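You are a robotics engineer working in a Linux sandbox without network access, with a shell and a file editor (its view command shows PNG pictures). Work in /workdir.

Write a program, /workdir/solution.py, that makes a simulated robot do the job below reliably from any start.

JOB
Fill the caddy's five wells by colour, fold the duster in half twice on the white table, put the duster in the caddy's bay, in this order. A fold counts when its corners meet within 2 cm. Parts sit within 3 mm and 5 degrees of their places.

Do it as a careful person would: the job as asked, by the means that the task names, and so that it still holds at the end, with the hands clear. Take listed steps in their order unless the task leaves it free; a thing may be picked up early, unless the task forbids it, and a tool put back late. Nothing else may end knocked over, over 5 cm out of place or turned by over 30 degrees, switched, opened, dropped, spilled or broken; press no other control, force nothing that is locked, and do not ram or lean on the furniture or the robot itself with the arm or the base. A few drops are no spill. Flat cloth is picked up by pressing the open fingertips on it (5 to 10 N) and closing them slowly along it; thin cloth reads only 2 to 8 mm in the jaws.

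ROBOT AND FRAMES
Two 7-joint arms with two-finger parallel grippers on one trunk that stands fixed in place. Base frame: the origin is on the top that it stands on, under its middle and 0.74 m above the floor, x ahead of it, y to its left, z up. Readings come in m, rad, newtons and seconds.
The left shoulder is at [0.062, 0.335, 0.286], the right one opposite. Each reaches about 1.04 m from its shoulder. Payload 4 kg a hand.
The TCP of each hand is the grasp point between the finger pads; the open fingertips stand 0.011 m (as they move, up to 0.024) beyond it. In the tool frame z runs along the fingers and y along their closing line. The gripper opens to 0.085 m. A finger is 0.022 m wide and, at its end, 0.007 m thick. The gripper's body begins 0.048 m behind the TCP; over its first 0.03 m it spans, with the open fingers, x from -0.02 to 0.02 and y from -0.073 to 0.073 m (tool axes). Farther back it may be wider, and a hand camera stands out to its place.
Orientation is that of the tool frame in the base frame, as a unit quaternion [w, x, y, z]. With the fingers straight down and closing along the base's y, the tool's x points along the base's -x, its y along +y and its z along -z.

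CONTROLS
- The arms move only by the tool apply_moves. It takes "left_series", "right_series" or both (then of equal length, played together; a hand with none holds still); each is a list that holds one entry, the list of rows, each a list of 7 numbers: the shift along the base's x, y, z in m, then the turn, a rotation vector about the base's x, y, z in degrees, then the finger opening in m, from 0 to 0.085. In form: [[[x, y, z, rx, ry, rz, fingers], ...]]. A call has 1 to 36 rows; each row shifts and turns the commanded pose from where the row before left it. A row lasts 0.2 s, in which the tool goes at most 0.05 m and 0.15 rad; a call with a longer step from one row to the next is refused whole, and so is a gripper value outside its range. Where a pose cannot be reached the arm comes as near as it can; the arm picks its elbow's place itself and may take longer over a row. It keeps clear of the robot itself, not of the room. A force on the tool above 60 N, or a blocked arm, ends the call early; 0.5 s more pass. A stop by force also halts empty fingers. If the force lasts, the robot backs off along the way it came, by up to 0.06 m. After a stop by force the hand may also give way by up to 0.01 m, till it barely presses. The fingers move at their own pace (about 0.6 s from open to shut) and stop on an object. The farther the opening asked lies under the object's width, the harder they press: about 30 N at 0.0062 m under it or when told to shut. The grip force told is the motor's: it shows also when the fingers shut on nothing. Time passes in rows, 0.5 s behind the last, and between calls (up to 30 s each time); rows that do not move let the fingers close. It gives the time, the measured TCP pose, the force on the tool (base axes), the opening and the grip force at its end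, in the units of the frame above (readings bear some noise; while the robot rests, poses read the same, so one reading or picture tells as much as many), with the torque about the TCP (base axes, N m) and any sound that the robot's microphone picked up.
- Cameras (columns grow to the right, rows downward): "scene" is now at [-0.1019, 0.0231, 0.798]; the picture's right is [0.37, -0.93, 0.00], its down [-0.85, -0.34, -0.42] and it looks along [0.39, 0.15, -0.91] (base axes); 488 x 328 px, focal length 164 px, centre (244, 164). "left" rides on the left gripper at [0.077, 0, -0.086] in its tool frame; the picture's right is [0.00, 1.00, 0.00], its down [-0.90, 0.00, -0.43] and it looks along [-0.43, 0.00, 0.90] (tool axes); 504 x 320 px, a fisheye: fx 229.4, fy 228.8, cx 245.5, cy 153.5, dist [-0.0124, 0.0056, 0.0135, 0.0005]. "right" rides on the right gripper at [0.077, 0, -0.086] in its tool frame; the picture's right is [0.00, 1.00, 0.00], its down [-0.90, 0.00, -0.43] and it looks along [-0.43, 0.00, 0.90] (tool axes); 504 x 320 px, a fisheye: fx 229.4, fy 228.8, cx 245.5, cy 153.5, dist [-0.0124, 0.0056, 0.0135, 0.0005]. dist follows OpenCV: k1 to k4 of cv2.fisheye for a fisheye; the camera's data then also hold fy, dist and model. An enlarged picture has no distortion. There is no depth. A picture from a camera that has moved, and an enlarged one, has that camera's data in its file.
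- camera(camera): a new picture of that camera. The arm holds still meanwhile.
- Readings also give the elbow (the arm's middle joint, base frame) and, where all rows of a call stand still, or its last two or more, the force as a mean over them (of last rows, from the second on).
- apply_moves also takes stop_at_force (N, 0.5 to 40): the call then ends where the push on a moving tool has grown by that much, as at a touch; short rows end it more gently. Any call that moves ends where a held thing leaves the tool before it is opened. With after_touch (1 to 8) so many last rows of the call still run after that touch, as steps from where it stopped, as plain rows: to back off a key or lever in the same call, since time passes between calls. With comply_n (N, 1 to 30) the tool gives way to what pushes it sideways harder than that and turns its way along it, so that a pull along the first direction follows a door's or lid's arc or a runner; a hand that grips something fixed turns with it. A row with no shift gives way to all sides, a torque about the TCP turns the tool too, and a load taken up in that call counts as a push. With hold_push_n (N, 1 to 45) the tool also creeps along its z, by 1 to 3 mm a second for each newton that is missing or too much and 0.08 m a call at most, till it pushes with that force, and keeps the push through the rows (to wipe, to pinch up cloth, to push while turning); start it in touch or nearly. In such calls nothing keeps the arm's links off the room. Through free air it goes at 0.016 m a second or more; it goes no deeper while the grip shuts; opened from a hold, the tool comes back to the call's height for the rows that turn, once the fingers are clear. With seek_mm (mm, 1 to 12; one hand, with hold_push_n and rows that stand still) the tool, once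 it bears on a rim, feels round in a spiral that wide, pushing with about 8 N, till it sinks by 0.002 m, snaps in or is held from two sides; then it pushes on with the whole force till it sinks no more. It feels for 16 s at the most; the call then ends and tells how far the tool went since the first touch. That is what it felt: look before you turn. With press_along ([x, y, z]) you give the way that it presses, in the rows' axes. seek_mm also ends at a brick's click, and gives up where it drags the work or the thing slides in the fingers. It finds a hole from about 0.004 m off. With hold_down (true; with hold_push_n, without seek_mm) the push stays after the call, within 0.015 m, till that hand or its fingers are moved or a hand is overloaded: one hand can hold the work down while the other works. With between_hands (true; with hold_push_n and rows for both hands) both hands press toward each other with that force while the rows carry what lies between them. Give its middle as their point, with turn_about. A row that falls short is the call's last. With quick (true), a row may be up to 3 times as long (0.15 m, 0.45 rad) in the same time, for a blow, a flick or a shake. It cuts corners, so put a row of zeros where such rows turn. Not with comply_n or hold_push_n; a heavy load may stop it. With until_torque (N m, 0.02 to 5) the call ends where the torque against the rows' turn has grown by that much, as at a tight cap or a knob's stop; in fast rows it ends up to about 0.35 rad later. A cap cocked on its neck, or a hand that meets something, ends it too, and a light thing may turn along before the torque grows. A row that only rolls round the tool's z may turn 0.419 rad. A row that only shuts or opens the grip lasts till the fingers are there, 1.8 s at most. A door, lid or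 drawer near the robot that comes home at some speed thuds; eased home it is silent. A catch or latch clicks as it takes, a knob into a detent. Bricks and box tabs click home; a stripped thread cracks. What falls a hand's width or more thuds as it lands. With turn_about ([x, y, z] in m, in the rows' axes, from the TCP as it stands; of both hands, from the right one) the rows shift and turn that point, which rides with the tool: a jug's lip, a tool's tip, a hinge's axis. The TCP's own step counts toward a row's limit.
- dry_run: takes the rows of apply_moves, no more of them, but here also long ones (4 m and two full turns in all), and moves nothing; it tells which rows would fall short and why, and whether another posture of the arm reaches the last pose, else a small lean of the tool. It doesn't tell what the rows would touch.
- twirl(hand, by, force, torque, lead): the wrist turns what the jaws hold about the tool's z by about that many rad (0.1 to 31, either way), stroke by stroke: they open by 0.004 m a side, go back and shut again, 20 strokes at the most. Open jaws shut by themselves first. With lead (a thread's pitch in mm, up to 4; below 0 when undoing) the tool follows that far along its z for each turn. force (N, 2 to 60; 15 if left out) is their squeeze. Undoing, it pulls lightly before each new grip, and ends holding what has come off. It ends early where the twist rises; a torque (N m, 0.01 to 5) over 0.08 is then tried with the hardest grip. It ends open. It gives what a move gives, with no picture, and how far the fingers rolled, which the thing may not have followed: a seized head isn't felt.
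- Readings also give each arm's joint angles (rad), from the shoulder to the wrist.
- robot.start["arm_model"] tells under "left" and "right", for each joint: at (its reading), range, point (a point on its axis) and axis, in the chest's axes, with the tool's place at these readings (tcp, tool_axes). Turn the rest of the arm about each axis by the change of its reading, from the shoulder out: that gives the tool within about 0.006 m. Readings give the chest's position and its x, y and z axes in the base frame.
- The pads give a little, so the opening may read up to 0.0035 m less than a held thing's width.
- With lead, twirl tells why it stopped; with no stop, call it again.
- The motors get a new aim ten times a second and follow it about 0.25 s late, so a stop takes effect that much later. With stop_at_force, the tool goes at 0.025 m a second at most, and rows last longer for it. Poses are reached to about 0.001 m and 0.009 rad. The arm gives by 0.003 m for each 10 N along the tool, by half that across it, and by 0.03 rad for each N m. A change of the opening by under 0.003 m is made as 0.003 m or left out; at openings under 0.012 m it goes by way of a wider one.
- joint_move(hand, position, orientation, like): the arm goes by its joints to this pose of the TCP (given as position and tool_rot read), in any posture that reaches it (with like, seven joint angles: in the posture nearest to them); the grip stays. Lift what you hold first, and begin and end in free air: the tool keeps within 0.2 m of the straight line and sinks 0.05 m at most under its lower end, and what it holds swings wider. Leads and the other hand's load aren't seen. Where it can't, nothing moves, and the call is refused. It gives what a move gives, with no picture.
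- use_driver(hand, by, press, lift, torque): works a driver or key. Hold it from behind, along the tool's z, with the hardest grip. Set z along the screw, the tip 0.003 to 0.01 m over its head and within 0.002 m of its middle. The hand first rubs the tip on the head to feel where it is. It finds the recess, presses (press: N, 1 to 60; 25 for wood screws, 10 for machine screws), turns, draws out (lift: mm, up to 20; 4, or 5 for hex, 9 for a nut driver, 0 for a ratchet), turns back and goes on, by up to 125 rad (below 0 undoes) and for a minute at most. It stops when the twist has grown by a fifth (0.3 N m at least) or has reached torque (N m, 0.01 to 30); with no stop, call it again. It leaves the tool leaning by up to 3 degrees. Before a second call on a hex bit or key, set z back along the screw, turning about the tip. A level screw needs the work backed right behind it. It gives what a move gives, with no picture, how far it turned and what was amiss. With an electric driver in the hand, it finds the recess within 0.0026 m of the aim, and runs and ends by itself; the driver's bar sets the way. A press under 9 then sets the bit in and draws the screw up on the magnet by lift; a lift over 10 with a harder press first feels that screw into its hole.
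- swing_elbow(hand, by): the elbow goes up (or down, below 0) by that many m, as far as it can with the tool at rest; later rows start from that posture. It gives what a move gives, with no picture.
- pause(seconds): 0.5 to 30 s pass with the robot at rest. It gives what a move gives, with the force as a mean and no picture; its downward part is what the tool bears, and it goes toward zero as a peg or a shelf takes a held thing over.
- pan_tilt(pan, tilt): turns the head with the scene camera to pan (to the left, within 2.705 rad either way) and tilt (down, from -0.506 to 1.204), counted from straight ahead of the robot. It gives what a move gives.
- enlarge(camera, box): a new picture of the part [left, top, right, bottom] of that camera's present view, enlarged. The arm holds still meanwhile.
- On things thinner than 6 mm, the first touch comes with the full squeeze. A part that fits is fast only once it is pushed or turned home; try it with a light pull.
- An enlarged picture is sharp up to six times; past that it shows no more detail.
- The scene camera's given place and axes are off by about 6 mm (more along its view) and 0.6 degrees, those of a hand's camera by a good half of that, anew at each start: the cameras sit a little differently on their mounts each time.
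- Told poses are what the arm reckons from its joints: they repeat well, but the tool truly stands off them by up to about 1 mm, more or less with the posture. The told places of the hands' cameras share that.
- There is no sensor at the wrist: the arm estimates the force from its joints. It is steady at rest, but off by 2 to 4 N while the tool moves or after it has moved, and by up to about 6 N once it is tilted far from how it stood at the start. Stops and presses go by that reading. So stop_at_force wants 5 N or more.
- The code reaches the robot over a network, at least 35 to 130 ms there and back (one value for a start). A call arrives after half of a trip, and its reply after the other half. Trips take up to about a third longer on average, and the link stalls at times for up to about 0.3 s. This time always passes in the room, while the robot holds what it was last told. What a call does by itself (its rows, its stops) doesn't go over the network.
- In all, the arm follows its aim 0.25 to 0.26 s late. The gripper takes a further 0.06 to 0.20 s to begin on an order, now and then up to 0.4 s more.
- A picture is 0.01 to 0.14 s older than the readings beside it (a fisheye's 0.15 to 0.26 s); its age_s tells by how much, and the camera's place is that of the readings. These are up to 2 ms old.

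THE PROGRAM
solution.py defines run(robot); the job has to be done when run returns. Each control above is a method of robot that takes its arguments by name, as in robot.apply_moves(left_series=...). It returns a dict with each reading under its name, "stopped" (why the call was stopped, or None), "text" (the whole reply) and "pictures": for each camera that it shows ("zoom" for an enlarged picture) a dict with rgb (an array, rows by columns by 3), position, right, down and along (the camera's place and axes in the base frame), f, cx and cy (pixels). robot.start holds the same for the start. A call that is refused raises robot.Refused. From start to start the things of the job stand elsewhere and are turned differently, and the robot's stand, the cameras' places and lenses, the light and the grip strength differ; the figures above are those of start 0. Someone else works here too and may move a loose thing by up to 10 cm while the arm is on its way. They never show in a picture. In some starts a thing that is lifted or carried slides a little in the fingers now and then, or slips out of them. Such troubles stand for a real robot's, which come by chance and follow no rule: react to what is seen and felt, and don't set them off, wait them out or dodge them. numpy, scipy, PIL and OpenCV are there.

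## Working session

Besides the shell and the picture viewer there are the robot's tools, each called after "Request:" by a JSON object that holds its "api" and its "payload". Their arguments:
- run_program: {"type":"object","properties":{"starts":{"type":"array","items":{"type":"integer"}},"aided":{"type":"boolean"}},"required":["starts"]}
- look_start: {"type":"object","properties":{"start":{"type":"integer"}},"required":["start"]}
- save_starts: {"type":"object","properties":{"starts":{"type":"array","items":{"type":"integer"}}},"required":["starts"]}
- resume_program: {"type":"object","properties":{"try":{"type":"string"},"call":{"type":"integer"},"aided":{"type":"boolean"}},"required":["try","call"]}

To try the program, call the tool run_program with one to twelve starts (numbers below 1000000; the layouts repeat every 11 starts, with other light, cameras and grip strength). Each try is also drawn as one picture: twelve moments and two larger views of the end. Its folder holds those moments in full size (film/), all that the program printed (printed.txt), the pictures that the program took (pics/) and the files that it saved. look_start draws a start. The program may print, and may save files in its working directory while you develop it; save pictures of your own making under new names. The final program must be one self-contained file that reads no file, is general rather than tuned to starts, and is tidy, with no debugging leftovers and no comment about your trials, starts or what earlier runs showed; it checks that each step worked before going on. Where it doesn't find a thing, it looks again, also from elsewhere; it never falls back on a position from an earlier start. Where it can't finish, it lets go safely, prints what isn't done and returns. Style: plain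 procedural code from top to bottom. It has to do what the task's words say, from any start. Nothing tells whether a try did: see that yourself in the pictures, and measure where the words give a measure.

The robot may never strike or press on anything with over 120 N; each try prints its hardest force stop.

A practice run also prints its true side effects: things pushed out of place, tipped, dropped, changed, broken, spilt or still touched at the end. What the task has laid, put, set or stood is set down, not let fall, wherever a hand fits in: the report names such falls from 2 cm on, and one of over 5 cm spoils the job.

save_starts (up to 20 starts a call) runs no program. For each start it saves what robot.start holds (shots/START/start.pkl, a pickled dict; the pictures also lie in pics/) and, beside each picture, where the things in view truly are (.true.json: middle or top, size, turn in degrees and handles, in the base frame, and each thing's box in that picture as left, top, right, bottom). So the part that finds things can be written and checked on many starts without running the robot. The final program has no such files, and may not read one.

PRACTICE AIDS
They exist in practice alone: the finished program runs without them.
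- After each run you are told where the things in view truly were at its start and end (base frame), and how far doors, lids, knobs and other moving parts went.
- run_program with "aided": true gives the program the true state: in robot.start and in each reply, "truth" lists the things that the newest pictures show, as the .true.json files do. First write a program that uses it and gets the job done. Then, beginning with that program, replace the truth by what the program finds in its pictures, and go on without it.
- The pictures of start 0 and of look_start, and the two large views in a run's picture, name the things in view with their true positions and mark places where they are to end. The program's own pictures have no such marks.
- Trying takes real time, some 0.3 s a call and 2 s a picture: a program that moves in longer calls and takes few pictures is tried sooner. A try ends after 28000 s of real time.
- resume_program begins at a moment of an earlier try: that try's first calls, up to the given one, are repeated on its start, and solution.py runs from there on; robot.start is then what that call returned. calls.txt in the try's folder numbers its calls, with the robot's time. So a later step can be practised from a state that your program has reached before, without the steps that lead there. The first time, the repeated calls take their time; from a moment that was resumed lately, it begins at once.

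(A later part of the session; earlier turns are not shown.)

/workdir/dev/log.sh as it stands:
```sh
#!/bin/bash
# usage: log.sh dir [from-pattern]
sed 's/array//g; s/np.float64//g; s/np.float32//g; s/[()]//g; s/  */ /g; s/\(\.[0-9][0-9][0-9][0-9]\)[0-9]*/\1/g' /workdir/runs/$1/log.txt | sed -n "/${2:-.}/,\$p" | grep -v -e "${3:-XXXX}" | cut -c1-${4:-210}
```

```bash
cd /workdir; cat src/i_fold.py src/z_run.py dev/hook.py
```

```text
# ---------------------------------------------------------------- spreading and folding the duster

def corner_pinch(corner):
    """The pinch that takes a corner: along its diagonal, as far in as it lies smooth."""
    inset = np.clip(corner["depth"] - 0.012, 0.032, 0.042)
    return corner["tip"] + inset * corner["inward"], heading(corner["inward"]), 0.04


def ranked_corners(seen):
    corners = [corner for corner in find_corners(seen) if corner["clear"] > 0.8 and corner["depth"] > 0.021]
    trace("corners", [(corner["tip"], corner["clear"], corner["bare"], corner["depth"]) for corner in corners])
    return sorted(corners, key=lambda corner: -corner["clear"] - 0.15 * corner["bare"] - 4 * min(corner["depth"], 0.05))


def rim_spots(seen):
    """Places all round the duster's outline that can stand in for corners, the farthest out first."""
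    outline, middle = outline_of(seen)[0], seen["places"][seen["patch"]].mean(0)
    spots = []
    for tip in sorted(outline, key=lambda tip: -np.linalg.norm(tip - middle)):
        if all(np.linalg.norm(tip - spot["tip"]) > 0.06 for spot in spots):
            near = seen["places"][seen["patch"] & (np.linalg.norm(seen["places"] - tip, axis=2) < 0.04)]
            spots.append({"tip": tip, "inward": unit(near.mean(0) - tip), "depth": 0.0})
    return spots


def neighbours(a, b):
    """Whether two corners lie as the ends of one outstretched edge do."""
    edge = b["tip"] - a["tip"]
    turns = np.array([wrap(heading(a["inward"]) - heading(edge)), -wrap(heading(b["inward"]) - heading(-edge))])
    return 0.26 < np.linalg.norm(edge) < 0.325 and np.abs(turns - 45 * np.sign(turns[0])).max() < 30


def stretch():
    """Draws the hands apart until the cloth between them is just taut."""
    def span():
        return np.linalg.norm(fingertips(S["aim"]["left"]) - fingertips(S["aim"]["right"]))

    before, stop = span(), spanned(S["aim"], 0.3)
    if span() < 0.3 and passable(together(S["aim"], [stop]), obstacles(duster=False)):
        move_together(stop, step=0.0025, stop_at_force=5)
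        move_together(spanned(S["aim"], span() - 0.01))
    trace("stretched", before, span())


def lay_by_corners(seen, a, b):
    """Takes two neighbouring corners, lets the duster hang from them and draws it out flat; tells if it tried."""
    lead = heading(b["tip"] - a["tip"]) - 90 * np.sign(left_of(b["tip"] - a["tip"]) @ (a["inward"] + b["inward"]))
    for slack in (0, 22, 45):
        plan = plan_lay(pinch_choices(corner_pinch(a), corner_pinch(b), slack=slack), [lead], SHEET, lambda grips: [0, 180])
        if plan:
            if pinch(plan["grips"], seen) and follow(plan):
                let_go(*HANDS, opening=0.035)
            return True
    return False


def take_second_corner(hand, spots, seen):
    """With one corner in the hand, takes one of the spots with the other and lays the duster by both."""
    held = S["aim"][hand]
    for spot in spots:
        choices = [{hand: held, other(hand): pose} for pose in pinch_poses(other(hand), *corner_pinch(spot))]
        across = heading(spot["tip"] - held[:2]) + 90
        plan = plan_lay([grips for grips in choices if gap_between(grips).min() > 0.01], [across, across + 180], SHEET, lambda grips: [0])
        if plan:
            if pinch({other(hand): plan["grips"][other(hand)]}, seen) and move_together(*plan["stops"][:2], step=0.025):
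                stretch()
                plan = plan_lay([dict(S["aim"])], [heading(plan["way"])], SHEET, lambda grips: [heading(plan["way"])]) or plan
                if holding(*HANDS) and follow(plan):
                    let_go(*HANDS, opening=0.035)
            return True
    return False


def draw_out(seen, corner):
    """Lifts the duster by one corner and draws it out long, till a neighbouring corner shows; tells if it tried."""
    plan = plan_lay(pinch_choices(corner_pinch(corner)), [heading(-corner["inward"])], KITE, kite_headings)
    if plan is None or not pinch(plan["grips"], seen):
        return plan is not None
    hand, = plan["grips"]
    for turns in ((180, 135, -135), (90, -90), ()):
        if plan is None or not follow(plan):
            break
        seen, held = see_duster(0.006), S["aim"][hand]
        spots = ranked_corners(seen) + ([] if turns else rim_spots(seen))
        spots = [spot for spot in spots if 0.17 < np.linalg.norm(spot["tip"] - held[:2]) < 0.3]
        if take_second_corner(hand, spots, seen) or not turns:
            break
        plan = plan_lay([{hand: held}], heading(plan["way"]) + np.array(turns), KITE, kite_headings)
    return True


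def spread(seen, skip):
    """Makes one move toward a flat duster: by two corners if they show, else by one, passing over the skip best."""
    corners = ranked_corners(seen)
    pairs = [pair for pair in itertools.combinations(corners, 2) if neighbours(*pair)]
    pairs.sort(key=lambda pair: -min(corner["depth"] + 0.1 * corner["clear"] for corner in pair))
    spots = corners + rim_spots(seen)
    if not (any(lay_by_corners(seen, *pair) for pair in pairs)
            or any(draw_out(seen, spot) for spot in spots[skip:] + spots[:skip])):
        raise Stuck("the duster can't be pinched where it lies")


def corners_ahead(corners, a, b, lead):
    """Those of the corners that lie flat, half a side along lead from the ends a and b of a crease."""
    found = [[corner for corner in corners if corner["bare"] > 0.5 and corner["inward"] @ unit(edge["inward"] - lead) > 0.9
              and np.linalg.norm(edge["spot"] + SIDE / 2 * lead - corner["tip"]) < 0.03] for edge in (a, b)]
    return [near[0] for near in found if near]


def plan_first_fold(seen):
    """The plan to lift a flat duster by the middles of two facing edges and lay it doubled, its best half below; or None."""
    def leaves_room(stop, way):
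        middle, half = np.mean([pose[:2] for pose in stop.values()], axis=0) + 0.01 * way, SIDE / 2 * left_of(way)
        strip = middle + np.array([-half, half, half - SIDE / 2 * way, -half - SIDE / 2 * way])
        return all(ridge_choices(strip + shift) for shift in LEEWAY)

    creases = creases_of(seen)
    corners = find_corners(seen) if creases else []
    back = 180
    ways = [(corners_ahead(corners, a, b, toward(lead)), a, b, lead) for a, b in creases
            for lead in heading(b["spot"] - a["spot"]) + np.array([90, -90])]
    for below, a, b, lead in sorted(ways, key=lambda way: abs(wrap(way[3] - back)) - 360 * len(way[0])):
        choices = pinch_choices(*((edge["spot"] + 0.016 * edge["inward"], lead, 0.04) for edge in (a, b)))
        plan = plan_lay(choices, [lead], STRIP, lambda grips: [back], leaves_room)
        if plan:
            trace("below", len(below))
            return dict(plan, stops=[spanned(stop, SIDE - 0.035) for stop in plan["stops"]], below=below)
    return None


def first_fold(seen, plan):
    """Makes the first fold; gives the way that its back faces, or None."""
    if pinch(plan["grips"], seen) and follow(plan):
        let_go(*HANDS)
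        return {"way": plan["way"]}
    return None


def open_corners(corners):
    """The two corners of the doubled duster at which its own corners lie."""
    return [{"tip": corners[k], "inward": unit(unit(corners[k - 1] - corners[k]) + unit(corners[k - 3] - corners[k]))} for k in (2, 3)]


def clamp(hand, pose, deeper):
    """Slides the open jaws over the raised layers and shuts them, by steps deeper till all four are in; tells whether they hold."""
    if not travel(hand, changed(pose, -0.08 * axes_of(pose)[:, 2]), things=obstacles(duster=False)):
        return False
    for steps in range(3):
        there = changed(pose, steps * deeper)
        if not move(hand, changed(S["aim"][hand], opening=pose[6]), there, step=0.012):
            return False
        play({hand: np.array([changed(there, opening=opening) for opening in np.linspace(pose[6], 0, 5)])})
        rest()
        trace("clamp", width(hand), width(other(hand)))
        if width(hand) > FOUR_LAYERS:
            break
    return holding(hand)


def ridge_grips(hand, corners):
    """Poses for the second fold: hand pinches the folded edge and lifts it, the other takes the ridge's open end and levels it."""
    middle = (corners[0] + corners[1]) / 2
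    out = unit(middle - (corners[2] + corners[3]) / 2)
    pinching = wound(hand, make_pose(middle - 0.0055 * out, 0.027, heading(out), 10, opening=0.045))
    lifted = changed(pinching, z=0.097, opening=0.0)
    taking = wound(other(hand), make_pose(pinching[:2] - 0.133 * out, 0.039, heading(-out), 26, opening=0.055))
    level = make_pose(pinching[:2] - 0.133 * out, 0.077, taking[3], 7, opening=0.0)
    return pinching, lifted, taking, level


def ridge_choices(corners):
    """For each hand that can raise the ridge, where both hands then hold it."""
    things, choices = obstacles(duster=False), []
    for hand in HANDS:
        pinching, lifted, taking, level = ridge_grips(hand, corners)
        if passable({hand: np.array([pinching, lifted, lifted]), other(hand): np.array([changed(level, z=0.15), taking, level])}, things):
            choices.append({hand: lifted, other(hand): level})
    return choices


def plan_second_fold(corners):
    leads = heading(corners[1] - corners[0]) + np.array([0, 180])
    choices = ridge_choices(corners)
    return plan_lay(choices, leads, PACK, lambda grips: [90, -90]) if choices else None


def second_fold(seen, corners, plan):
    """Raises a ridge across the doubled duster, takes both its ends and lays it fourfold.

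    Gives the way that its back faces and which of the back's corners is the closed one, or None.
    """
    hand = next(iter(plan["grips"]))
    pinching, lifted, taking, level = ridge_grips(hand, corners)
    deeper = at(0.012 * toward(pinching[3]), -0.004)
    if not (pinch({hand: pinching}, seen) and move(hand, lifted, step=0.01) and clamp(other(hand), taking, deeper)):
        return None
    if holding(*HANDS) and move(other(hand), level, step=0.012) and follow(plan):
        let_go(*HANDS)
        move_together(plan["stops"][1], step=0.04)
        return {"way": plan["way"], "closed": int(plan["lead"] @ (corners[1] - corners[0]) < 0)}
    return None


def neat(seen, way, folds):
    """The corners of the duster, its back facing way, if it lies neatly folded that many times; else None."""
    corners = folded_corners(seen, way)
    if corners is None:
        return None
    sides = sides_of(corners)
    trace("neat", folds, sides, share_open(seen))
    over = sides - np.array([SIDE / folds, SIDE / 2] * 2)
    return corners if -0.025 < over.min() and over.max() < 0.02 else None


# ---------------------------------------------------------------- into the bay

# The hand's way along a diagonal of the bay: how far past its middle, how high, and how far it is tipped ahead.
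INTO_BAY = ((-0.11, 0.2, 0), (-0.11, 0.155, 0), (-0.075, 0.125, 0), (-0.025, 0.09, -10), (-0.003, 0.072, -25),
            (-0.002, 0.05, -25), (0.005, 0.04, 0))


def stops_in_bay(pose, out):
    """The way and the stops by which the hand, holding the pack in pose with its free corners toward out, lays it in the bay."""
    hand, (middle, (along, away)) = S["near"], bay_frame()
    for way in (unit(along - away), unit(-along - away), unit(along + away), unit(away - along)):
        turn = wound(hand, make_pose(middle, 0.1, pose[3] + heading(way) - heading(out)))[3] - pose[3]
        upright = {hand: make_pose(pose, pose[2], pose[3])}
        stops = [carried(upright, at(middle + ahead * way, z), turn, way, tilt, 30) for ahead, z, tilt in INTO_BAY]
        if None not in stops:
            opened = {hand: changed(stops[-1][hand], OPEN / 2 * way, z=0.06, opening=OPEN)}
            if passable(together(stops[0], stops[1:]), obstacles(duster=False)) and passable(together(stops[-1], [opened]), obstacles(duster=False)):
                return way, stops
    return None, None


def plan_into_bay(corners, closed):
    """The pinch through all four layers, just inside the pack's free corners, from which it can be laid in the bay; or None."""
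    tip = corners[closed - 2]
    out = unit(tip - corners[closed])
    options = []
    for pose in pinch_poses(S["near"], tip - 0.068 * out, heading(out), 0.08):
        way, stops = stops_in_bay(pose, out)
        if stops:
            last = stops[-1][S["near"]]
            options.append((abs(last[3] - pose[3]) + 3 * abs(last[4]) + 200 * (way @ bay_frame()[1][1] > 0), {"pose": pose, "out": out}))
    return min(options, key=lambda option: option[0])[1] if options else None


def unpinch(hand, out):
    """Sets the pinch down and spreads it flat again: the finger on the side of out draws away from the other."""
    move(hand, changed(S["aim"][hand], z=0.01), step=0.004, stop_at_force=5)
    spread_fingers({hand: OPEN / 2 * out}, OPEN, 8)


def put_in_bay(seen, plan):
    """Carries the pack by its free corners to the bay and lays it in; gives the way that they face, or None."""
    hand, out = S["near"], plan["out"]
    if not pinch({hand: plan["pose"]}, seen, push=10):
        return None
    held = S["aim"][hand]
    move(hand, changed(held, -0.005 * out, z=0.06), step=0.012)
    rest(1.0)
    trace("raised", width(hand))
    if width(hand) < EIGHT_LAYERS:
        move(hand, changed(held, z=0.04), step=0.012)
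        unpinch(hand, out)
        return None
    move_together(carried({hand: held}, at(held[:2] - 0.06 * out, 0.2), 0, out, 0, 30), step=0.015)
    for _ in range(3):
        (way, stops), before, things = stops_in_bay(plan["pose"], out), bay_frame()[0], obstacles(duster=False)
        things[:, 2] += 0.07 * (things[:, 3] < 0.5)
        if not (stops and holding(hand) and travel(hand, stops[0][hand], load=0.16, least=0.2, step=0.025, things=things)):
            return None
        rest()
        trace("over the bay", way, width(hand), stops[-1][hand])
        if not follow_caddy(look(hand)) or np.linalg.norm(bay_frame()[0] - before) < 0.005:
            break
    if not (holding(hand) and move_together(*stops[1:], step=0.015)):
        return None
    unpinch(hand, way)
    return {"way": way}


def lies_in_bay(way):
    """Whether the duster lies folded within the bay's walls, its free corners toward way."""
    hand = S["near"]
    if not any(view(hand, at(bay_frame()[0], 0), distance, 10, (0, 30, -30, 60, -60)) for distance in (0.33, 0.42)):
        raise Stuck("the duster can't be checked in the bay")
    follow_caddy(look(hand))
    middle, axes = bay_frame()
    seen = map_duster(look(hand, around(middle, 0.15)), around(middle, 0.12)[:, :2], 0.012)
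    inside = np.all(np.abs((seen["places"][seen["patch"]] - middle) @ axes.T) < BAY / 2 + 0.005, axis=1)
    trace("in bay", inside.mean(), (seen["places"][seen["patch"]].mean(0) - middle) @ [way, left_of(way)])
    neat(seen, way, 2)
    return True


def fold_duster():
    S["heap"] = np.zeros((0, 4))
    folds, laid, spreads, ironed = 0, None, 0, False
    for _ in range(30):
        put_down()
        seen = see_duster(0.002 + 0.003 * folds)
        corners = neat(seen, laid["way"], folds) if folds else None
        if corners is None:
            folds, plan = 0, plan_first_fold(seen)
            if plan is None:
                spread(seen, spreads // 4)
                spreads, ironed = spreads + 1, False
                continue
        else:
            planner = plan_second_fold if folds == 1 else lambda tips: plan_into_bay(tips, laid["closed"])
            plan = planner(corners)
            if plan is None:
                turn = slide(seen, corners, ridge_choices if folds == 1 else planner)
                if turn is None:
                    raise Stuck("the arms have no room to go on with the folded duster")
                laid["way"] = turned(laid["way"], turn)
                continue
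        rough = [] if ironed or folds == 2 else open_corners(corners) if folds else plan["below"]
        if rough:
            iron(seen, rough)
            ironed = True
            continue
        done = first_fold(seen, plan) if folds == 0 else second_fold(seen, corners, plan) if folds == 1 else put_in_bay(seen, plan)
        if done:
            folds, laid, ironed = folds + 1, done, False
        if folds == 3 and lies_in_bay(laid["way"]):
            put_down()
            return
    raise Stuck("the duster is not folded and in the bay")


# ---------------------------------------------------------------- the job

def begin(robot):
    start = robot.start
    S.clear()
    S.update(robot=robot, now=start, aim={}, shoulder={}, lens={}, white={}, wells={}, loose={}, filled=set(),
             mount={camera: np.zeros(6) for camera in HANDS + ("scene",)},
             tall=np.zeros((0, 4)), heap=np.zeros((0, 4)))
    S["ruled out"] = []
    for hand in HANDS:
        joints = np.array(start["arm_model"][hand]["point"]) + start["chest position"]
        S["shoulder"][hand] = at(joints[0], joints[1, 2])
        S["aim"][hand] = make_pose((0, 0), 0, 0)
        resync(hand)
        S["lens"][hand] = prepare(start["pictures"][hand], hand)
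        S["lens"][hand].update(tcp=np.array(start[hand + "_position"]), tool=measured_axes(hand))
    S["white"].clear()


def run(robot):
    begin(robot)
    try:
        for hand in HANDS:
            now = S["aim"][hand]
            move(hand, changed(now, z=0.39))
            park(hand)
        S["now"] = robot.pan_tilt(pan=0.0, tilt=1.2)
        S["lens"]["scene"] = look("scene")
        table = look("scene", [[x, y, 0] for x in (-0.2, 0.8) for y in (-0.75, 0.75)])
        survey_table(table)
        locate_caddy()
        trace("wells", S["wells"])
        calibrate_on_wells()
        trace("wells", S["wells"], S["mount"][S["near"]])
        survey(PARTS)
        calibrate_on_parts()
        survey_table(table)
        fill_wells()
        park(S["near"])
        dump("wells")
        fold_duster()
    except Stuck as trouble:
        print("Not done:", trouble)


# ---- practice only
import time as _time
_LOG = open("log.txt", "w")
_T = {"t": 0, "n": 0, "truth": {}, "t0": _time.time()}
np.set_printoptions(precision=4, suppress=True, linewidth=200)
def trace(*a):
    print("[%d %.0fs]" % (_T["n"], _T["t"]), *[round(float(x), 4) if isinstance(x, (float, np.floating)) else x for x in a], file=_LOG, flush=True)
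class _Robot:
    def __init__(self, robot):
        self._r = robot; self.start = robot.start; self.Refused = robot.Refused
        self._see(robot.start)
    def _see(self, r):
        _T["t"] = r.get("time_s", _T["t"])
        for t in r.get("truth", []) or []:
            old = _T["truth"].get(t["name"])
            _T["truth"][t["name"]] = t
    def __getattr__(self, name):
        def call(**kw):
            try:
                r = getattr(self._r, name)(**kw)
            except self._r.Refused as e:
                trace("REFUSED", name, str(e)[:300]); raise
            _T["n"] += 1
            self._see(r)
            if name == "dry_run":
                if "fall short" in r["text"]: trace("DRY", r["text"][:200])
            elif r.get("stopped") and "stop_at_force" not in kw: trace("STOP", name, r["stopped"][:150])
            elif name == "apply_moves":
                extra = [l for l in r["text"].split("\n") if "short" in l or "sound" in l or "heard" in l]
                if extra: trace("NOTE", extra)
            if name in ("camera", "enlarge") and "truth" in r:
                import json
                with open("truth.jsonl", "a") as f: f.write(json.dumps({"n": _T["n"], "t": _T["t"], "pos": [float(x) for x in list(r["pictures"].values())[0]["position"]], "truth": r["truth"]}) + "\n")
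            return r
        return call
def dump(name):
    import pickle
    def slim(p): return {k: v for k, v in p.items() if k not in ("hsv", "balanced") and k not in HUES}
    d = {k: v for k, v in S.items() if k not in ("robot", "landmarks", "head saw")}
    d["lens"] = {k: slim(v) for k, v in S["lens"].items()}
    d["calls"] = _T["n"]
    pickle.dump(d, open(name + ".pkl", "wb"))
def _note(tag, pic):
    import pickle
    _T["k"] = _T.get("k", 0) + 1
    cv2.imwrite("s%02d_%s.png" % (_T["k"], tag), pic["rgb"][:, :, ::-1])
    t = _T["truth"].get("duster", {})
    c = np.array(t.get("own_corners", np.zeros((4, 3)))); d = np.linalg.norm(c[:, None] - c, axis=2)
    trace("TRUE", _T["k"], tag, (c * 1000).round().astype(int).tolist(), t.get("lies_open"), "dist", np.sort(d[np.triu_indices(4, 1)] * 1000).round().astype(int).tolist())
    pickle.dump((tag, {k: v for k, v in pic.items() if k not in ("hsv", "balanced") and k not in HUES}, t, S["white"].get(pic["camera"])), open("s%02d.pk" % _T["k"], "wb"))
_map_duster = map_duster
def map_duster(pic, spots, z):
    _note("seen", pic); dump("at%d" % _T["n"]); return _map_duster(pic, spots, z)
_run = run
def run(robot):
    try:
        _run(_Robot(robot))
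    finally:
        dump("end")
        trace("END wall", _time.time() - _T["t0"], "cpu", _time.process_time())
```

```bash
cd /workdir; for s in 0 2 3; do echo "=== $s"; dev/log.sh 065_start$s TRUE "corners\|unmoved" 170 | head -110; done
```

```text
=== 0
[333 415s] TRUE 1 seen [[247, 157, 1], [182, 230, 1], [243, 175, 1], [152, 25, 1]] 0.18 dist [18, 82, 98, 163, 175, 207]
[333 415s] plan 0.0418 75.0 [ 0. -1.] [ 0.27 -0.175] {'right': [105., 0., 0.]}
[341 434s] pinched ['right', 0.0265, 0.0064]
[345 448s] laid True [0.0027]
[347 448s] TRUE 2 seen [[207, -5, 1], [184, 124, 7], [275, -115, 2], [268, -181, 11]] 0.32 dist [67, 129, 131, 187, 256, 316]
[347 448s] plan 0.0877 -135.0 [ 0. -1.] [ 0.27 -0.175] {'right': [180., 0., 0.]}
[351 465s] laid True [0.0027]
[353 465s] TRUE 3 seen [[198, 92, 1], [353, 56, 1], [239, -89, 1], [266, -170, 13]] 0.41 dist [86, 159, 184, 186, 242, 271]
[353 465s] plan 0.0283 -15.6674 [1. 0.] [0.4 0. ] {'right': [45., 0., 0.], 'left': [-145., 0., 0.]}
[361 484s] pinched ['left', 0.0256, 0.002]
[364 491s] stretched 0.2422 0.2545
[364 491s] plan 0.0202 0.0 [1. 0.] [0.4 0. ] {'left': [-161.1132, -0.0564, 0.3393], 'right': [29.5462, 0.274 , 0.3092]}
[368 501s] laid True [0.002, 0.0027]
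[381 526s] TRUE 4 seen [[404, 150, 1], [188, 70, 4], [283, -228, 2], [393, -108, 22]] 0.67 dist [164, 230, 259, 272, 313, 397]
[381 526s] plan 0.2272 71.9506 [ 0. -1.] [ 0.27 -0.13] {'left': [-115., 0., 0.], 'right': [-25., 10., 0.]}
[392 548s] pinched ['left', 0.0254, 0.002, 'right', 0.0272, 0.0]
[403 568s] TRUE 5 seen [[394, 150, 1], [193, 65, 1], [289, -219, 2], [386, -112, 21]] 0.65 dist [146, 218, 263, 263, 300, 384]
[403 568s] plan 0.0629 -18.5523 [-1. -0.] [ 0.14 -0.03] {'right': [-15., 10., 0.], 'left': [65., 0., 0.]}
[414 590s] pinched ['right', 0.0271, 0.002, 'left', 0.0255, 0.0024]
[418 604s] laid True [0.0008, 0.0024]
[431 625s] TRUE 6 seen [[400, 151, 7], [107, 114, 1], [112, -174, 4], [397, -138, 18]] 0.97 dist [288, 288, 289, 295, 385, 434]
[431 625s] plan 0.0179 -1.2931 [-1. -0.] [ 0.2 -0. ] {'right': [91.2931, 10. , 0. ], 'left': [-88.7069, 10. , 0. ]}
[431 625s] below 2
[441 646s] NOTE ['right hand out of reach, approached as far as the arm can: row 18 row 18: joint 4, 7 at its end 1 is at the shoulder; short by 0.001 m and 0.0 rad']
[463 686s] TRUE 7 seen [[385, 148, 7], [83, 120, 4], [106, -183, 4], [384, -140, 18]] 0.98 dist [282, 288, 303, 304, 398, 433]
[463 686s] plan 0.0191 -3.5009 [-1. -0.] [ 0.2 -0. ] {'right': [93.5009, 10. , 0. ], 'left': [-86.4991, 10. , 0. ]}
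[463 686s] below 2
[474 716s] pinched ['right', 0.0267, 0.0024, 'left', 0.026, 0.0044]
[478 725s] laid True [0.0024, 0.0024]
[491 746s] TRUE 8 seen [[340, 157, 9], [333, 153, 1], [333, -157, 1], [319, -132, 20]] 0.51 dist [11, 34, 286, 290, 310, 314]
[491 746s] neat 1 [0.313 0.1491 0.3116 0.1521] 0.4952
[491 746s] plan 0.0654 14.7028 [ 0.2588 -0.9659] [ 0.2888 -0.07 ] {'left': [-178.3657, 10. , 0. ], 'right': [1.6343, 7. , 0. ]}
[523 814s] TRUE 9 seen [[326, 152, 9], [323, 151, 1], [321, -164, 1], [325, -157, 16]] 0.51 dist [9, 17, 308, 309, 315, 316]
[523 814s] neat 1 [0.312 0.1509 0.3176 0.1534] 0.5051
[523 814s] slide left [ 0.2508 -0.0055] [0.26 0. ] -15
[531 827s] STOP apply_moves stopped in row 2 left hand: the held thing left the tool; the commanded pose is now the measured one
[539 837s] TRUE 10 seen [[368, 134, 9], [364, 134, 1], [294, -169, 1], [300, -163, 15]] 0.51 dist [9, 16, 304, 305, 311, 312]
[539 837s] neat 1 [0.3078 0.1533 0.3122 0.1528] 0.5
[539 837s] plan 0.0728 -1.9352 [0.2588 0.9659] [0.3038 0.07 ] {'right': [167.7442, 10. , 0. ], 'left': [-12.2558, 7. , 0. ]}
[547 854s] pinched ['right', 0.0269, 0.0036]
[553 876s] clamp 0.006 0.0036
[558 887s] laid True [0.0036, 0.0048]
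[560 891s] NOTE ['right hand out of reach, approached as far as the arm can: row 4 row 4: joint 6 at its end 1 is at the shoulder; short by 0.014 m and 0.0 rad']
[572 915s] TRUE 11 seen [[346, -81, 1], [338, -91, 1], [339, -92, 2], [343, -84, 19]] 0.27 dist [2, 13, 13, 18, 19, 20]
[572 915s] neat 2 [0.156 0.1566 0.1577 0.1618] 0.2657
[580 937s] pinched ['left', 0.0282, 0.0068]
[582 940s] raised 0.0064
[586 952s] over the bay [-0.7063 0.7079] 0.006 [ 0.2714 0.5253 0.04 44.9363 0. 0. 0. ]
[587 952s] caddy stays 0.8341
[595 967s] caddy stays 0.7952
[596 967s] TRUE 12 seen [[286, 531, 5], [209, 596, 5], [207, 595, 6], [200, 590, 20]] 0.24 dist [2, 16, 18, 101, 102, 105]
[596 967s] in bay 1.0 [-0.0008 0.0016]
[596 967s] neat 2 [0.1446 0.1388 0.1592 0.1575] 0.2457
[602 974s] END wall 1459.9023 cpu 28.7133
=== 2
[391 528s] TRUE 1 seen [[87, -216, 1], [179, -256, 1], [76, -241, 1], [100, -56, 1]] 0.21 dist [27, 100, 104, 161, 187, 215]
[391 528s] plan 0.1673 30.0 [0.7071 0.7071] [0.4687 0.1537] {'left': [-75., 0., 0.]}
[399 543s] pinched ['left', 0.0276, 0.0025]
[403 556s] laid True [0.0021]
[405 556s] TRUE 2 seen [[338, 27, 1], [336, -134, 5], [290, 59, 8], [426, 157, 5]] 0.34 dist [58, 157, 161, 168, 198, 305]
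[405 556s] plan 0.1904 -90.0 [0. 1.] [0.405 0.325] {'left': [-45., 0., 0.]}
[409 571s] laid True [0.0021]
[411 571s] TRUE 3 seen [[400, 97, 1], [388, -14, 9], [405, 207, 1], [447, 338, 1]] 0.43 dist [110, 112, 138, 222, 246, 357]
[411 571s] plan 0.1975 45.0 [0.7071 0.7071] [0.4687 0.1537] {'left': [-135., 0., 0.]}
[415 588s] laid True [0.0021]
[417 588s] TRUE 4 seen [[336, -14, 1], [337, -133, 24], [294, 73, 8], [431, 180, 1]] 0.38 dist [97, 121, 174, 211, 216, 328]
[417 588s] plan 0.1545 46.5501 [1. 0.] [0.505 0.12 ] {'left': [-90., 0., 0.], 'right': [104.1523, 0. , 0. ]}
[425 605s] pinched ['right', 0.0257, 0.0021]
[428 614s] stretched 0.2601 0.2801
[428 614s] plan 0.137 0.0 [1. 0.] [0.52 0.12] {'left': [-44.0478, -0.5336, -0.4022], 'right': [150.816 , 0.2217, -0.0577]}
[432 624s] laid True [0.0021, 0.0021]
[445 648s] TRUE 5 seen [[390, 13, 16], [502, -90, 1], [334, 161, 1], [490, 267, 1]] 0.52 dist [153, 159, 189, 273, 302, 357]
[445 648s] plan 0.1861 23.672 [-0.9659 -0.2588] [0.1894 0.0564] {'left': [-125., 0., 0.], 'right': [100., 0., 0.]}
[456 675s] pinched ['left', 0.0277, 0.0025, 'right', 0.0259, 0.0]
[467 700s] TRUE 6 seen [[380, 22, 13], [505, -90, 1], [336, 165, 1], [505, 262, 1]] 0.52 dist [150, 168, 195, 271, 306, 352]
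[467 700s] plan 0.1803 60.0 [-0.7071 -0.7071] [ 0.2213 -0.0937] {'right': [75., 0., 0.]}
[475 717s] pinched ['right', 0.0252, 0.0]
[483 731s] TRUE 7 seen [[376, 28, 13], [498, -92, 1], [340, 167, 1], [505, 263, 1]] 0.51 dist [144, 172, 191, 268, 303, 355]
[483 731s] plan 0.1803 60.0 [-0.7071 -0.7071] [ 0.2213 -0.0937] {'right': [75., 0., 0.]}
[491 747s] pinched ['right', 0.0255, 0.0021]
[495 760s] laid True [0.0021]
[497 760s] TRUE 8 seen [[455, 181, 13], [410, -20, 7], [219, -81, 3], [367, 103, 1]] 0.46 dist [118, 130, 201, 206, 236, 353]
[497 760s] plan 0.2019 -90.0 [ 0. -1.] [ 0.405 -0.025] {'right': [135., 0., 0.]}
[501 777s] laid True [0.0021]
[503 777s] TRUE 9 seen [[481, 306, 1], [353, 129, 24], [416, -11, 5], [472, 201, 6]] 0.39 dist [106, 140, 155, 219, 220, 324]
[503 777s] plan 0.1355 16.3189 [1. 0.] [0.49 0.12] {'right': [45., 0., 0.], 'left': [-35., 0., 0.]}
[511 795s] pinched ['left', 0.027, 0.0051]
[512 801s] stretched 0.1991 0.1991
[512 801s] plan 0.1327 0.0 [1. 0.] [0.49 0.12] {'left': [-18.6811, 0. , 0. ], 'right': [61.3189, 0. , 0. ]}
[516 810s] laid True [0.0025, 0.0021]
[529 833s] TRUE 10 seen [[217, 229, 10], [282, -69, 13], [498, 44, 8], [500, 254, 2]] 0.85 dist [210, 244, 284, 305, 336, 390]
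[529 833s] no plan 0 0
[529 833s] plan 0.157 -12.0218 [-1. -0.] [0.17 0.09] {'left': [-103., 20., 0.], 'right': [123., 0., 0.]}
[540 861s] pinched ['left', 0.0279, 0.0021, 'right', 0.0257, 0.0025]
[544 874s] laid True [0.0021, 0.0025]
[549 881s] STOP apply_moves stopped in row 4 left hand: the force on the tool passed its limit at 60 N the readings are from after the stop hand on the other arm; the com
[557 898s] TRUE 11 seen [[139, 244, 5], [137, -50, 9], [427, -65, 10], [425, 237, 3]] 0.92 dist [286, 290, 294, 302, 407, 422]
[557 898s] plan 0.1214 1.4761 [-1. -0.] [0.275 0.09 ] {'right': [88.5239, 0. , 0. ], 'left': [-91.4761, 10. , 0. ]}
[557 898s] below 2
[585 955s] TRUE 12 seen [[111, 213, 10], [125, -89, 8], [427, -77, 10], [407, 228, 3]] 0.96 dist [296, 302, 302, 306, 424, 429]
[585 955s] plan 0.1198 -2.0175 [-1. -0.] [0.275 0.09 ] {'right': [92.0175, 0. , 0. ], 'left': [-87.9825, 10. , 0. ]}
[585 955s] below 2
[596 983s] pinched ['right', 0.0256, 0.0025, 'left', 0.0268, 0.0025]
[600 995s] laid True [0.0025, 0.0025]
[613 1017s] TRUE 13 seen [[397, 257, 1], [415, -53, 1], [416, -52, 11], [381, 253, 9]] 0.5 dist [10, 18, 307, 308, 310, 311]
[613 1017s] neat 1 [0.3138 0.1535 0.3088 0.1379] 0.4992
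[613 1017s] plan 0.2441 -31.4962 [0.5 0.866] [0.2912 0.0628] {'right': [182.6735, 10. , 0. ], 'left': [2.6735, 7. , 0. ]}
[634 1077s] STOP apply_moves stopped in row 3 right hand: the held thing left the tool; the commanded pose is now the measured one
[645 1093s] TRUE 14 seen [[412, 254, 1], [417, -59, 1], [415, -62, 8], [406, 249, 8]] 0.5 dist [8, 10, 308, 311, 313, 316]
[645 1093s] neat 1 [0.3107 0.1516 0.315 0.1543] 0.5086
[645 1093s] plan 0.2433 -30.3068 [0.5 0.866] [0.2912 0.0628] {'right': [181.1044, 10. , 0. ], 'left': [1.1044, 7. , 0. ]}
[654 1114s] pinched ['right', 0.0264, 0.0032]
[657 1119s] plan 0.1763 0.0 [ 0. -1.] [ 0.405 -0.025] {'right': [181.1044, 10. , 0. ]}
[661 1135s] laid True [0.0032]
[667 1148s] TRUE 15 seen [[472, 123, 1], [474, 120, 7], [444, 57, 2], [500, 136, 1]] 0.21 dist [7, 31, 31, 70, 72, 97]
[667 1148s] plan 0.1596 -17.2277 [0.7071 0.7071] [0.4687 0.1537] {'left': [-27.7723, 0. , 0. ]}
[675 1161s] pinched ['left', 0.028, 0.0025]
[679 1176s] laid True [0.0025]
[681 1176s] TRUE 16 seen [[292, 108, 16], [242, -17, 2], [389, -77, 5], [480, 160, 4]] 0.34 dist [135, 159, 195, 209, 254, 297]
[681 1176s] plan 0.2389 60.6371 [ 0.9659 -0.2588] [0.4256 0.1164] {'left': [-45., 0., 0.], 'right': [55., 0., 0.]}
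[689 1193s] pinched ['right', 0.0263, 0.0015]
[692 1202s] stretched 0.1602 0.1737
[692 1202s] plan 0.161 0.0 [ 0.9659 -0.2588] [0.4406 0.0864] {'left': [16.0598, 10.3558, 9.8347], 'right': [115.4793, -0.0611, -0.0969]}
[697 1214s] plan 0.1641 0.0 [0. 1.] [0.405 0.325] {'left': [16.0598, 10.3558, 9.8347]}
[701 1228s] laid True [0.0025]
[707 1236s] TRUE 17 seen [[292, 100, 15], [466, 3, 15], [432, 166, 1], [406, 337, 1]] 0.47 dist [155, 167, 173, 199, 263, 340]
[707 1236s] plan 0.1583 0.0 [ 0. -1.] [ 0.405 -0.025] {'right': [0., 0., 0.]}
[712 1241s] TRUE 18 seen [[292, 100, 15], [466, 3, 15], [432, 166, 1], [406, 337, 1]] 0.47 dist [155, 167, 173, 199, 263, 340]
[712 1241s] plan 0.1583 0.0 [ 0. -1.] [ 0.405 -0.025] {'right': [0., 0., 0.]}
[717 1244s] TRUE 19 seen [[292, 100, 15], [466, 3, 15], [432, 166, 1], [406, 337, 1]] 0.47 dist [155, 167, 173, 199, 263, 340]
[717 1244s] plan 0.1639 23.5996 [0. 1.] [0.405 0.325] {'left': [-23.5996, 0. , 0. ]}
[725 1258s] pinched ['left', 0.0259, 0.0025]
[729 1273s] laid True [0.0025]
[731 1273s] TRUE 20 seen [[347, 157, 15], [407, -7, 16], [458, 188, 2], [385, 329, 9]] 0.37 dist [116, 159, 175, 176, 202, 337]
[731 1273s] plan 0.1888 90.0 [0.7071 0.7071] [0.4687 0.1537] {'left': [-0., 0., 0.]}
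[735 1290s] laid True [0.0025]
[737 1290s] TRUE 21 seen [[312, -5, 14], [324, -23, 1], [304, 79, 1], [456, 134, 18]] 0.35 dist [25, 85, 104, 163, 200, 206]
[737 1290s] plan 0.1684 57.9692 [1. 0.] [0.505 0.12 ] {'left': [90., 0., 0.], 'right': [-10., 0., 0.]}
[745 1305s] pinched ['right', 0.0262, 0.0025]
[748 1313s] stretched 0.1603 0.1625
[748 1313s] plan 0.1638 0.0 [1. 0.] [0.475 0.12 ] {'left': [148.3181, 0.1869, 20.0665], 'right': [47.9021, 0.3141, 0.1395]}
[752 1323s] laid True [0.0029, 0.0025]
[765 1350s] TRUE 22 seen [[338, 147, 1], [234, 48, 13], [444, 26, 4], [482, 163, 18]] 0.49 dist [143, 144, 146, 161, 211, 273]
[765 1350s] plan 0.1788 -15.0 [-0.7071 -0.7071] [ 0.2213 -0.0937] {'right': [150., 0., 0.]}
[770 1354s] TRUE 23 seen [[338, 147, 1], [234, 48, 13], [444, 26, 4], [482, 163, 18]] 0.49 dist [143, 144, 146, 161, 211, 273]
[770 1354s] plan 0.1819 39.6675 [0.7071 0.7071] [0.4687 0.1537] {'left': [-84.6675, 0. , 0. ]}
[778 1374s] pinched ['left', 0.0281, 0.0061]
[782 1389s] laid True [0.0032]
[784 1389s] TRUE 24 seen [[343, -29, 1], [212, 26, 1], [280, 45, 9], [470, 126, 16]] 0.32 dist [71, 98, 142, 201, 207, 277]
[784 1389s] plan 0.1754 62.5008 [1. 0.] [0.43 0.09] {'left': [-45., 0., 0.], 'right': [145., 0., 0.]}
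[792 1407s] pinched ['right', 0.0261, 0.0025]
[793 1413s] stretched 0.2592 0.2592
[793 1413s] plan 0.1607 0.0 [1. 0.] [0.43 0.09] {'left': [ 17.5008, -10. , 0. ], 'right': [207.5008, 0. , 0. ]}
[797 1423s] laid True [0.0032, 0.0021]
[810 1451s] TRUE 25 seen [[336, 90, 3], [439, -67, 1], [434, 87, 24], [464, 199, 12]] 0.3 dist [100, 117, 156, 168, 188, 267]
[810 1451s] plan 0.1786 50.0 [-0.7071 -0.7071] [ 0.2213 -0.0937] {'right': [85., 0., 0.]}
[818 1474s] pinched ['right', 0.0286, 0.0025]
[822 1487s] laid True [0.0025]
[824 1487s] TRUE 26 seen [[347, 23, 5], [366, -12, 1], [356, -44, 11], [207, -53, 10]] 0.23 dist [35, 40, 68, 149, 159, 164]
[824 1487s] plan 0.2019 -90.0 [ 0. -1.] [ 0.405 -0.025] {'right': [135., 0., 0.]}
[828 1504s] laid True [0.0025]
[830 1504s] TRUE 27 seen [[406, 119, 11], [315, 153, 6], [382, 116, 1], [452, 26, 1]] 0.24 dist [26, 77, 97, 104, 114, 187]
[830 1504s] plan 0.1448 -18.3778 [1. 0.] [0.49 0.12] {'right': [45., 0., 0.], 'left': [25., 0., 0.]}
[838 1523s] pinched ['left', 0.0268, 0.004]
[839 1528s] stretched 0.2013 0.2013
=== 3
[232 307s] TRUE 1 seen [[286, 185, 1], [235, 277, 1], [283, 231, 66], [191, 50, 1]] 0.2 dist [80, 93, 105, 165, 213, 231]
[232 307s] plan 0.0291 24.6087 [ 0. -1.] [ 0.255 -0.175] {'right': [155.3913, 0. , 0. ]}
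[240 323s] pinched ['right', 0.0271, 0.0035]
[244 336s] laid True [0.0032]
[246 336s] TRUE 2 seen [[266, -13, 1], [216, 109, 2], [168, -74, 1], [241, -186, 1]] 0.34 dist [115, 132, 134, 175, 189, 296]
[246 336s] plan 0.0902 -135.0 [ 0. -1.] [ 0.255 -0.175] {'right': [180., -10., 0.]}
[250 352s] laid True [0.0032]
[252 352s] TRUE 3 seen [[197, 18, 1], [286, 123, 8], [324, 15, 3], [253, -152, 15]] 0.35 dist [115, 127, 138, 180, 182, 277]
[252 352s] plan 0.2237 -85.6377 [ 0. -1.] [ 0.255 -0.13 ] {'right': [45., -0., 10.], 'left': [-15., 0., 0.]}
[260 366s] pinched ['left', 0.0258, 0.0024]
[263 376s] stretched 0.2505 0.29
[263 376s] plan 0.0283 0.0 [ 0. -1.] [ 0.255 -0.13 ] {'left': [-100.6377, 0. , 0. ], 'right': [-40.6377, 0. , 10. ]}
[267 385s] laid True [0.0024, 0.0032]
[280 409s] TRUE 4 seen [[286, 56, 1], [433, -137, 2], [266, -33, 1], [143, -127, 26]] 0.43 dist [91, 157, 197, 234, 243, 291]
[280 409s] plan 0.0167 15.0 [0. 1.] [0.255 0.175] {'left': [-15., 0., 0.]}
[288 423s] pinched ['left', 0.0257, 0.0]
[296 434s] TRUE 5 seen [[285, 58, 1], [432, -134, 1], [266, -33, 3], [143, -124, 27]] 0.44 dist [93, 155, 194, 232, 242, 290]
[296 434s] plan 0.0167 15.0 [0. 1.] [0.255 0.175] {'left': [-15., 0., 0.]}
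[304 448s] pinched ['left', 0.0256, 0.0021]
[308 462s] laid True [0.0021]
[310 462s] TRUE 6 seen [[266, 175, 1], [326, -33, 37], [275, -158, 1], [250, 2, 12]] 0.34 dist [87, 140, 162, 174, 219, 333]
[310 462s] plan 0.2191 67.7668 [ 0. -1.] [ 0.255 -0.13 ] {'left': [-0., 0., 10.], 'right': [35., 0., 0.]}
[318 476s] pinched ['right', 0.0269, 0.0032]
[319 481s] stretched 0.1973 0.1973
[319 481s] plan 0.025 0.0 [ 0. -1.] [ 0.255 -0.13 ] {'left': [67.7668, 0. , 10. ], 'right': [102.7668, 0. , 0. ]}
[323 490s] laid True [0.0018, 0.0028]
[336 518s] TRUE 7 seen [[120, -109, 6], [351, -174, 29], [442, 62, 4], [153, 121, 21]] 0.71 dist [233, 241, 254, 295, 355, 365]
[336 518s] plan 0.0333 65.0 [0. 1.] [0.255 0.175] {'left': [-65., 0., 0.]}
[344 536s] pinched ['left', 0.0256, 0.0]
[352 548s] TRUE 8 seen [[118, -102, 8], [349, -186, 26], [442, 65, 5], [167, 127, 20]] 0.73 dist [234, 246, 268, 282, 362, 365]
[352 548s] plan 0.0441 35.0 [ 0. -1.] [ 0.255 -0.175] {'right': [-35., -10., 0.]}
[360 563s] pinched ['right', 0.0263, 0.0021]
[364 578s] laid True [0.0021]
[366 578s] TRUE 9 seen [[225, -153, 1], [336, 89, 2], [252, 153, 1], [181, -25, 22]] 0.37 dist [106, 137, 193, 193, 266, 307]
[366 578s] plan 0.227 -73.2292 [0. 1.] [0.255 0.13 ] {'right': [ 0., -10., -10.], 'left': [-45., 0., 0.]}
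[374 592s] pinched ['left', 0.0259, 0.0024]
[375 597s] stretched 0.2401 0.2401
[375 597s] plan 0.033 0.0 [0. 1.] [0.255 0.13 ] {'left': [-118.2292, 0. , 0. ], 'right': [-73.2292, -10. , -10. ]}
[379 607s] laid True [0.0024, 0.0021]
[392 629s] TRUE 10 seen [[109, 67, 17], [407, 122, 8], [392, -71, 1], [106, -38, 1]] 0.67 dist [106, 194, 288, 303, 315, 341]
[392 629s] plan 0.0647 -65.2732 [-1. -0.] [0.125 0.03 ] {'right': [45., 0., 0.], 'left': [-45., 10., 0.]}
[403 649s] pinched ['right', 0.0248, 0.0018, 'left', 0.0276, 0.0018]
[407 663s] laid True [0.0007, 0.001]
[420 684s] TRUE 11 seen [[159, 188, 1], [259, -60, 8], [100, -110, 1], [264, 37, 11]] 0.39 dist [97, 167, 184, 220, 267, 304]
[420 684s] plan 0.0763 157.2815 [ 0. -1.] [ 0.255 -0.175] {'right': [22.7185, 0. , 0. ]}
[428 704s] pinched ['right', 0.0264, 0.0066]
[432 719s] laid True [0.0032]
[434 719s] TRUE 12 seen [[249, -172, 10], [301, 49, 15], [300, 121, 6], [271, -67, 1]] 0.29 dist [73, 108, 121, 190, 227, 297]
[434 719s] plan 0.2478 -78.9746 [ 0. -1.] [ 0.255 -0.13 ] {'right': [180., -10., 0.], 'left': [-45., 0., 0.]}
[442 733s] pinched ['left', 0.0269, 0.0024]
[445 742s] stretched 0.1895 0.1958
[445 742s] plan 0.0505 0.0 [ 0. -1.] [ 0.255 -0.1 ] {'left': [-123.9498, 0.1142, -0.4583], 'right': [100.2936, -9.4875, -0.4484]}
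[449 751s] laid True [0.0024, 0.0032]
[457 762s] NOTE ['left hand out of reach, approached as far as the arm can: row 5 row 5: the arm would meet the other arm; short by 0.034 m and 0.0 rad']
[462 774s] TRUE 13 seen [[156, -143, 1], [395, -111, 4], [309, 180, 2], [116, 44, 1]] 0.73 dist [191, 236, 241, 303, 319, 357]
[462 774s] plan 0.2465 74.5982 [0. 1.] [0.255 0.1 ] {'left': [-25., 10., 0.], 'right': [55., 0., 0.]}
[473 798s] pinched ['left', 0.027, 0.0024, 'right', 0.0249, 0.0028]
[474 804s] STOP apply_moves stopped in row 29 left hand: the held thing left the tool; the commanded pose is now the measured one
[476 806s] laid False [0.0, 0.0028]
[481 818s] plan 0.0244 0.0 [ 0. -1.] [ 0.255 -0.175] {'right': [127.433 , 0.3081, -0.1522]}
[485 832s] laid True [0.0028]
[491 842s] TRUE 14 seen [[296, -7, 10], [252, -155, 17], [155, 71, 3], [384, 126, 5]] 0.49 dist [155, 160, 161, 236, 246, 311]
[491 842s] plan 0.0223 45.1251 [0. 1.] [0.255 0.175] {'left': [-45.1251, 0. , 0. ]}
[499 857s] pinched ['left', 0.0279, 0.0095]
[503 871s] laid True [0.0101]
[505 871s] TRUE 15 seen [[260, 3, 1], [281, -185, 1], [223, 57, 1], [229, 149, 6]] 0.52 dist [65, 92, 149, 189, 249, 338]
[505 871s] plan 0.066 -135.0 [0. 1.] [0.255 0.175] {'left': [-0., 0., 10.]}
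[509 888s] laid True [0.0028]
[511 888s] TRUE 16 seen [[262, -98, 13], [212, -77, 1], [310, 7, 2], [243, 167, 8]] 0.45 dist [56, 116, 129, 174, 246, 266]
[511 888s] plan 0.2442 89.7449 [ 0. -1.] [ 0.255 -0.13 ] {'left': [-135., -10., -0.], 'right': [30., 0., 0.]}
[519 902s] pinched ['right', 0.026, 0.0]
[530 924s] TRUE 17 seen [[257, -91, 11], [208, -68, 1], [313, 8, 2], [243, 167, 6]] 0.45 dist [55, 114, 130, 174, 238, 258]
[530 924s] plan 0.0415 73.303 [ 0. -1.] [ 0.255 -0.175] {'right': [106.697, 10. , 0. ]}
[538 938s] pinched ['right', 0.0269, 0.0035]
[542 953s] laid True [0.0024]
[544 953s] TRUE 18 seen [[351, -154, 10], [268, -55, 1], [212, 98, 1], [205, 37, 12]] 0.3 dist [62, 112, 130, 163, 240, 288]
[544 953s] plan 0.0853 -135.0 [ 0. -1.] [ 0.255 -0.175] {'right': [180., 10., 10.]}
[548 969s] laid True [0.0024]
[550 969s] TRUE 19 seen [[200, -178, 5], [244, -43, 1], [326, 104, 7], [314, 69, 20]] 0.29 dist [39, 133, 142, 168, 272, 309]
[550 969s] plan 0.0456 -90.0 [ 0. -1.] [ 0.255 -0.175] {'right': [45., 10., 10.]}
[554 985s] laid True [0.0024]
[556 985s] TRUE 20 seen [[184, -109, 5], [287, -48, 17], [295, 36, 1], [278, 16, 18]] 0.27 dist [31, 65, 86, 120, 157, 183]
[556 985s] plan 0.2339 -82.6699 [0. 1.] [0.255 0.13 ] {'right': [-45., 10., -0.], 'left': [-15.4659, 0. , 0. ]}
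[564 997s] pinched ['left', 0.0312, 0.0077]
[565 1003s] stretched 0.2183 0.2183
[565 1003s] plan 0.0335 0.0 [0. 1.] [0.255 0.13 ] {'left': [-98.1358, 0. , 0. ], 'right': [-127.6699, 10. , -20. ]}
[569 1012s] laid True [0.0049, 0.0024]
[582 1038s] TRUE 21 seen [[228, 81, 7], [214, -3, 2], [409, 124, 3], [346, 27, 1]] 0.34 dist [85, 116, 130, 135, 186, 233]
[582 1038s] plan 0.0369 66.4452 [ 0. -1.] [ 0.255 -0.175] {'right': [113.5548, 0. , 0. ]}
[590 1053s] pinched ['right', 0.0273, 0.0021]
[594 1066s] laid True [0.0021]
[596 1066s] TRUE 22 seen [[286, -88, 4], [217, -1, 1], [234, 96, 6], [294, -68, 3]] 0.31 dist [22, 99, 102, 111, 175, 191]
[596 1066s] plan 0.0902 -135.0 [ 0. -1.] [ 0.255 -0.175] {'right': [180., -10., 0.]}
[600 1082s] laid True [0.0021]
[602 1082s] TRUE 23 seen [[210, -94, 6], [302, 39, 31], [311, 19, 1], [160, -64, 28]] 0.31 dist [37, 62, 152, 164, 174, 175]
[602 1082s] plan 0.3713 12.6731 [-1. -0.] [ 0.125 -0. ] {'right': [45., 0., 10.], 'left': [-40., 0., 0.]}
[610 1096s] pinched ['left', 0.0301, 0.0046]
[613 1104s] stretched 0.1834 0.1935
[613 1104s] plan 0.0094 0.0 [-1. -0.] [ 0.125 -0. ] {'left': [-27.4059, -0.0841, 0.1384], 'right': [58.0299, 0.108 , 10.686 ]}
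[617 1113s] laid True [0.0038, 0.0021]
[630 1134s] TRUE 24 seen [[178, -48, 13], [134, 123, 21], [129, 129, 1], [169, -40, 9]] 0.28 dist [13, 21, 167, 174, 177, 184]
[630 1134s] plan 0.0565 121.1966 [ 0. -1.] [ 0.255 -0.175] {'right': [58.8034, 0. , 0. ]}
[638 1155s] pinched ['right', 0.0276, 0.0063]
[642 1170s] laid True [0.0021]
[644 1170s] TRUE 25 seen [[198, 78, 6], [213, -198, 12], [233, -46, 5], [320, 59, 1]] 0.4 dist [124, 129, 136, 153, 276, 279]
[644 1170s] plan 0.2579 -104.3654 [ 0. -1.] [ 0.255 -0.13 ] {'right': [180., -10., 0.], 'left': [55., 0., 0.]}
[652 1188s] pinched ['left', 0.0265, 0.0032]
[653 1194s] stretched 0.2277 0.2277
[653 1194s] plan 0.0078 0.0 [ 0. -1.] [ 0.255 -0.13 ] {'left': [-49.3654, 0. , 0. ], 'right': [ 75.6346, -10. , -0. ]}
[657 1203s] laid True [0.0024, 0.0021]
```

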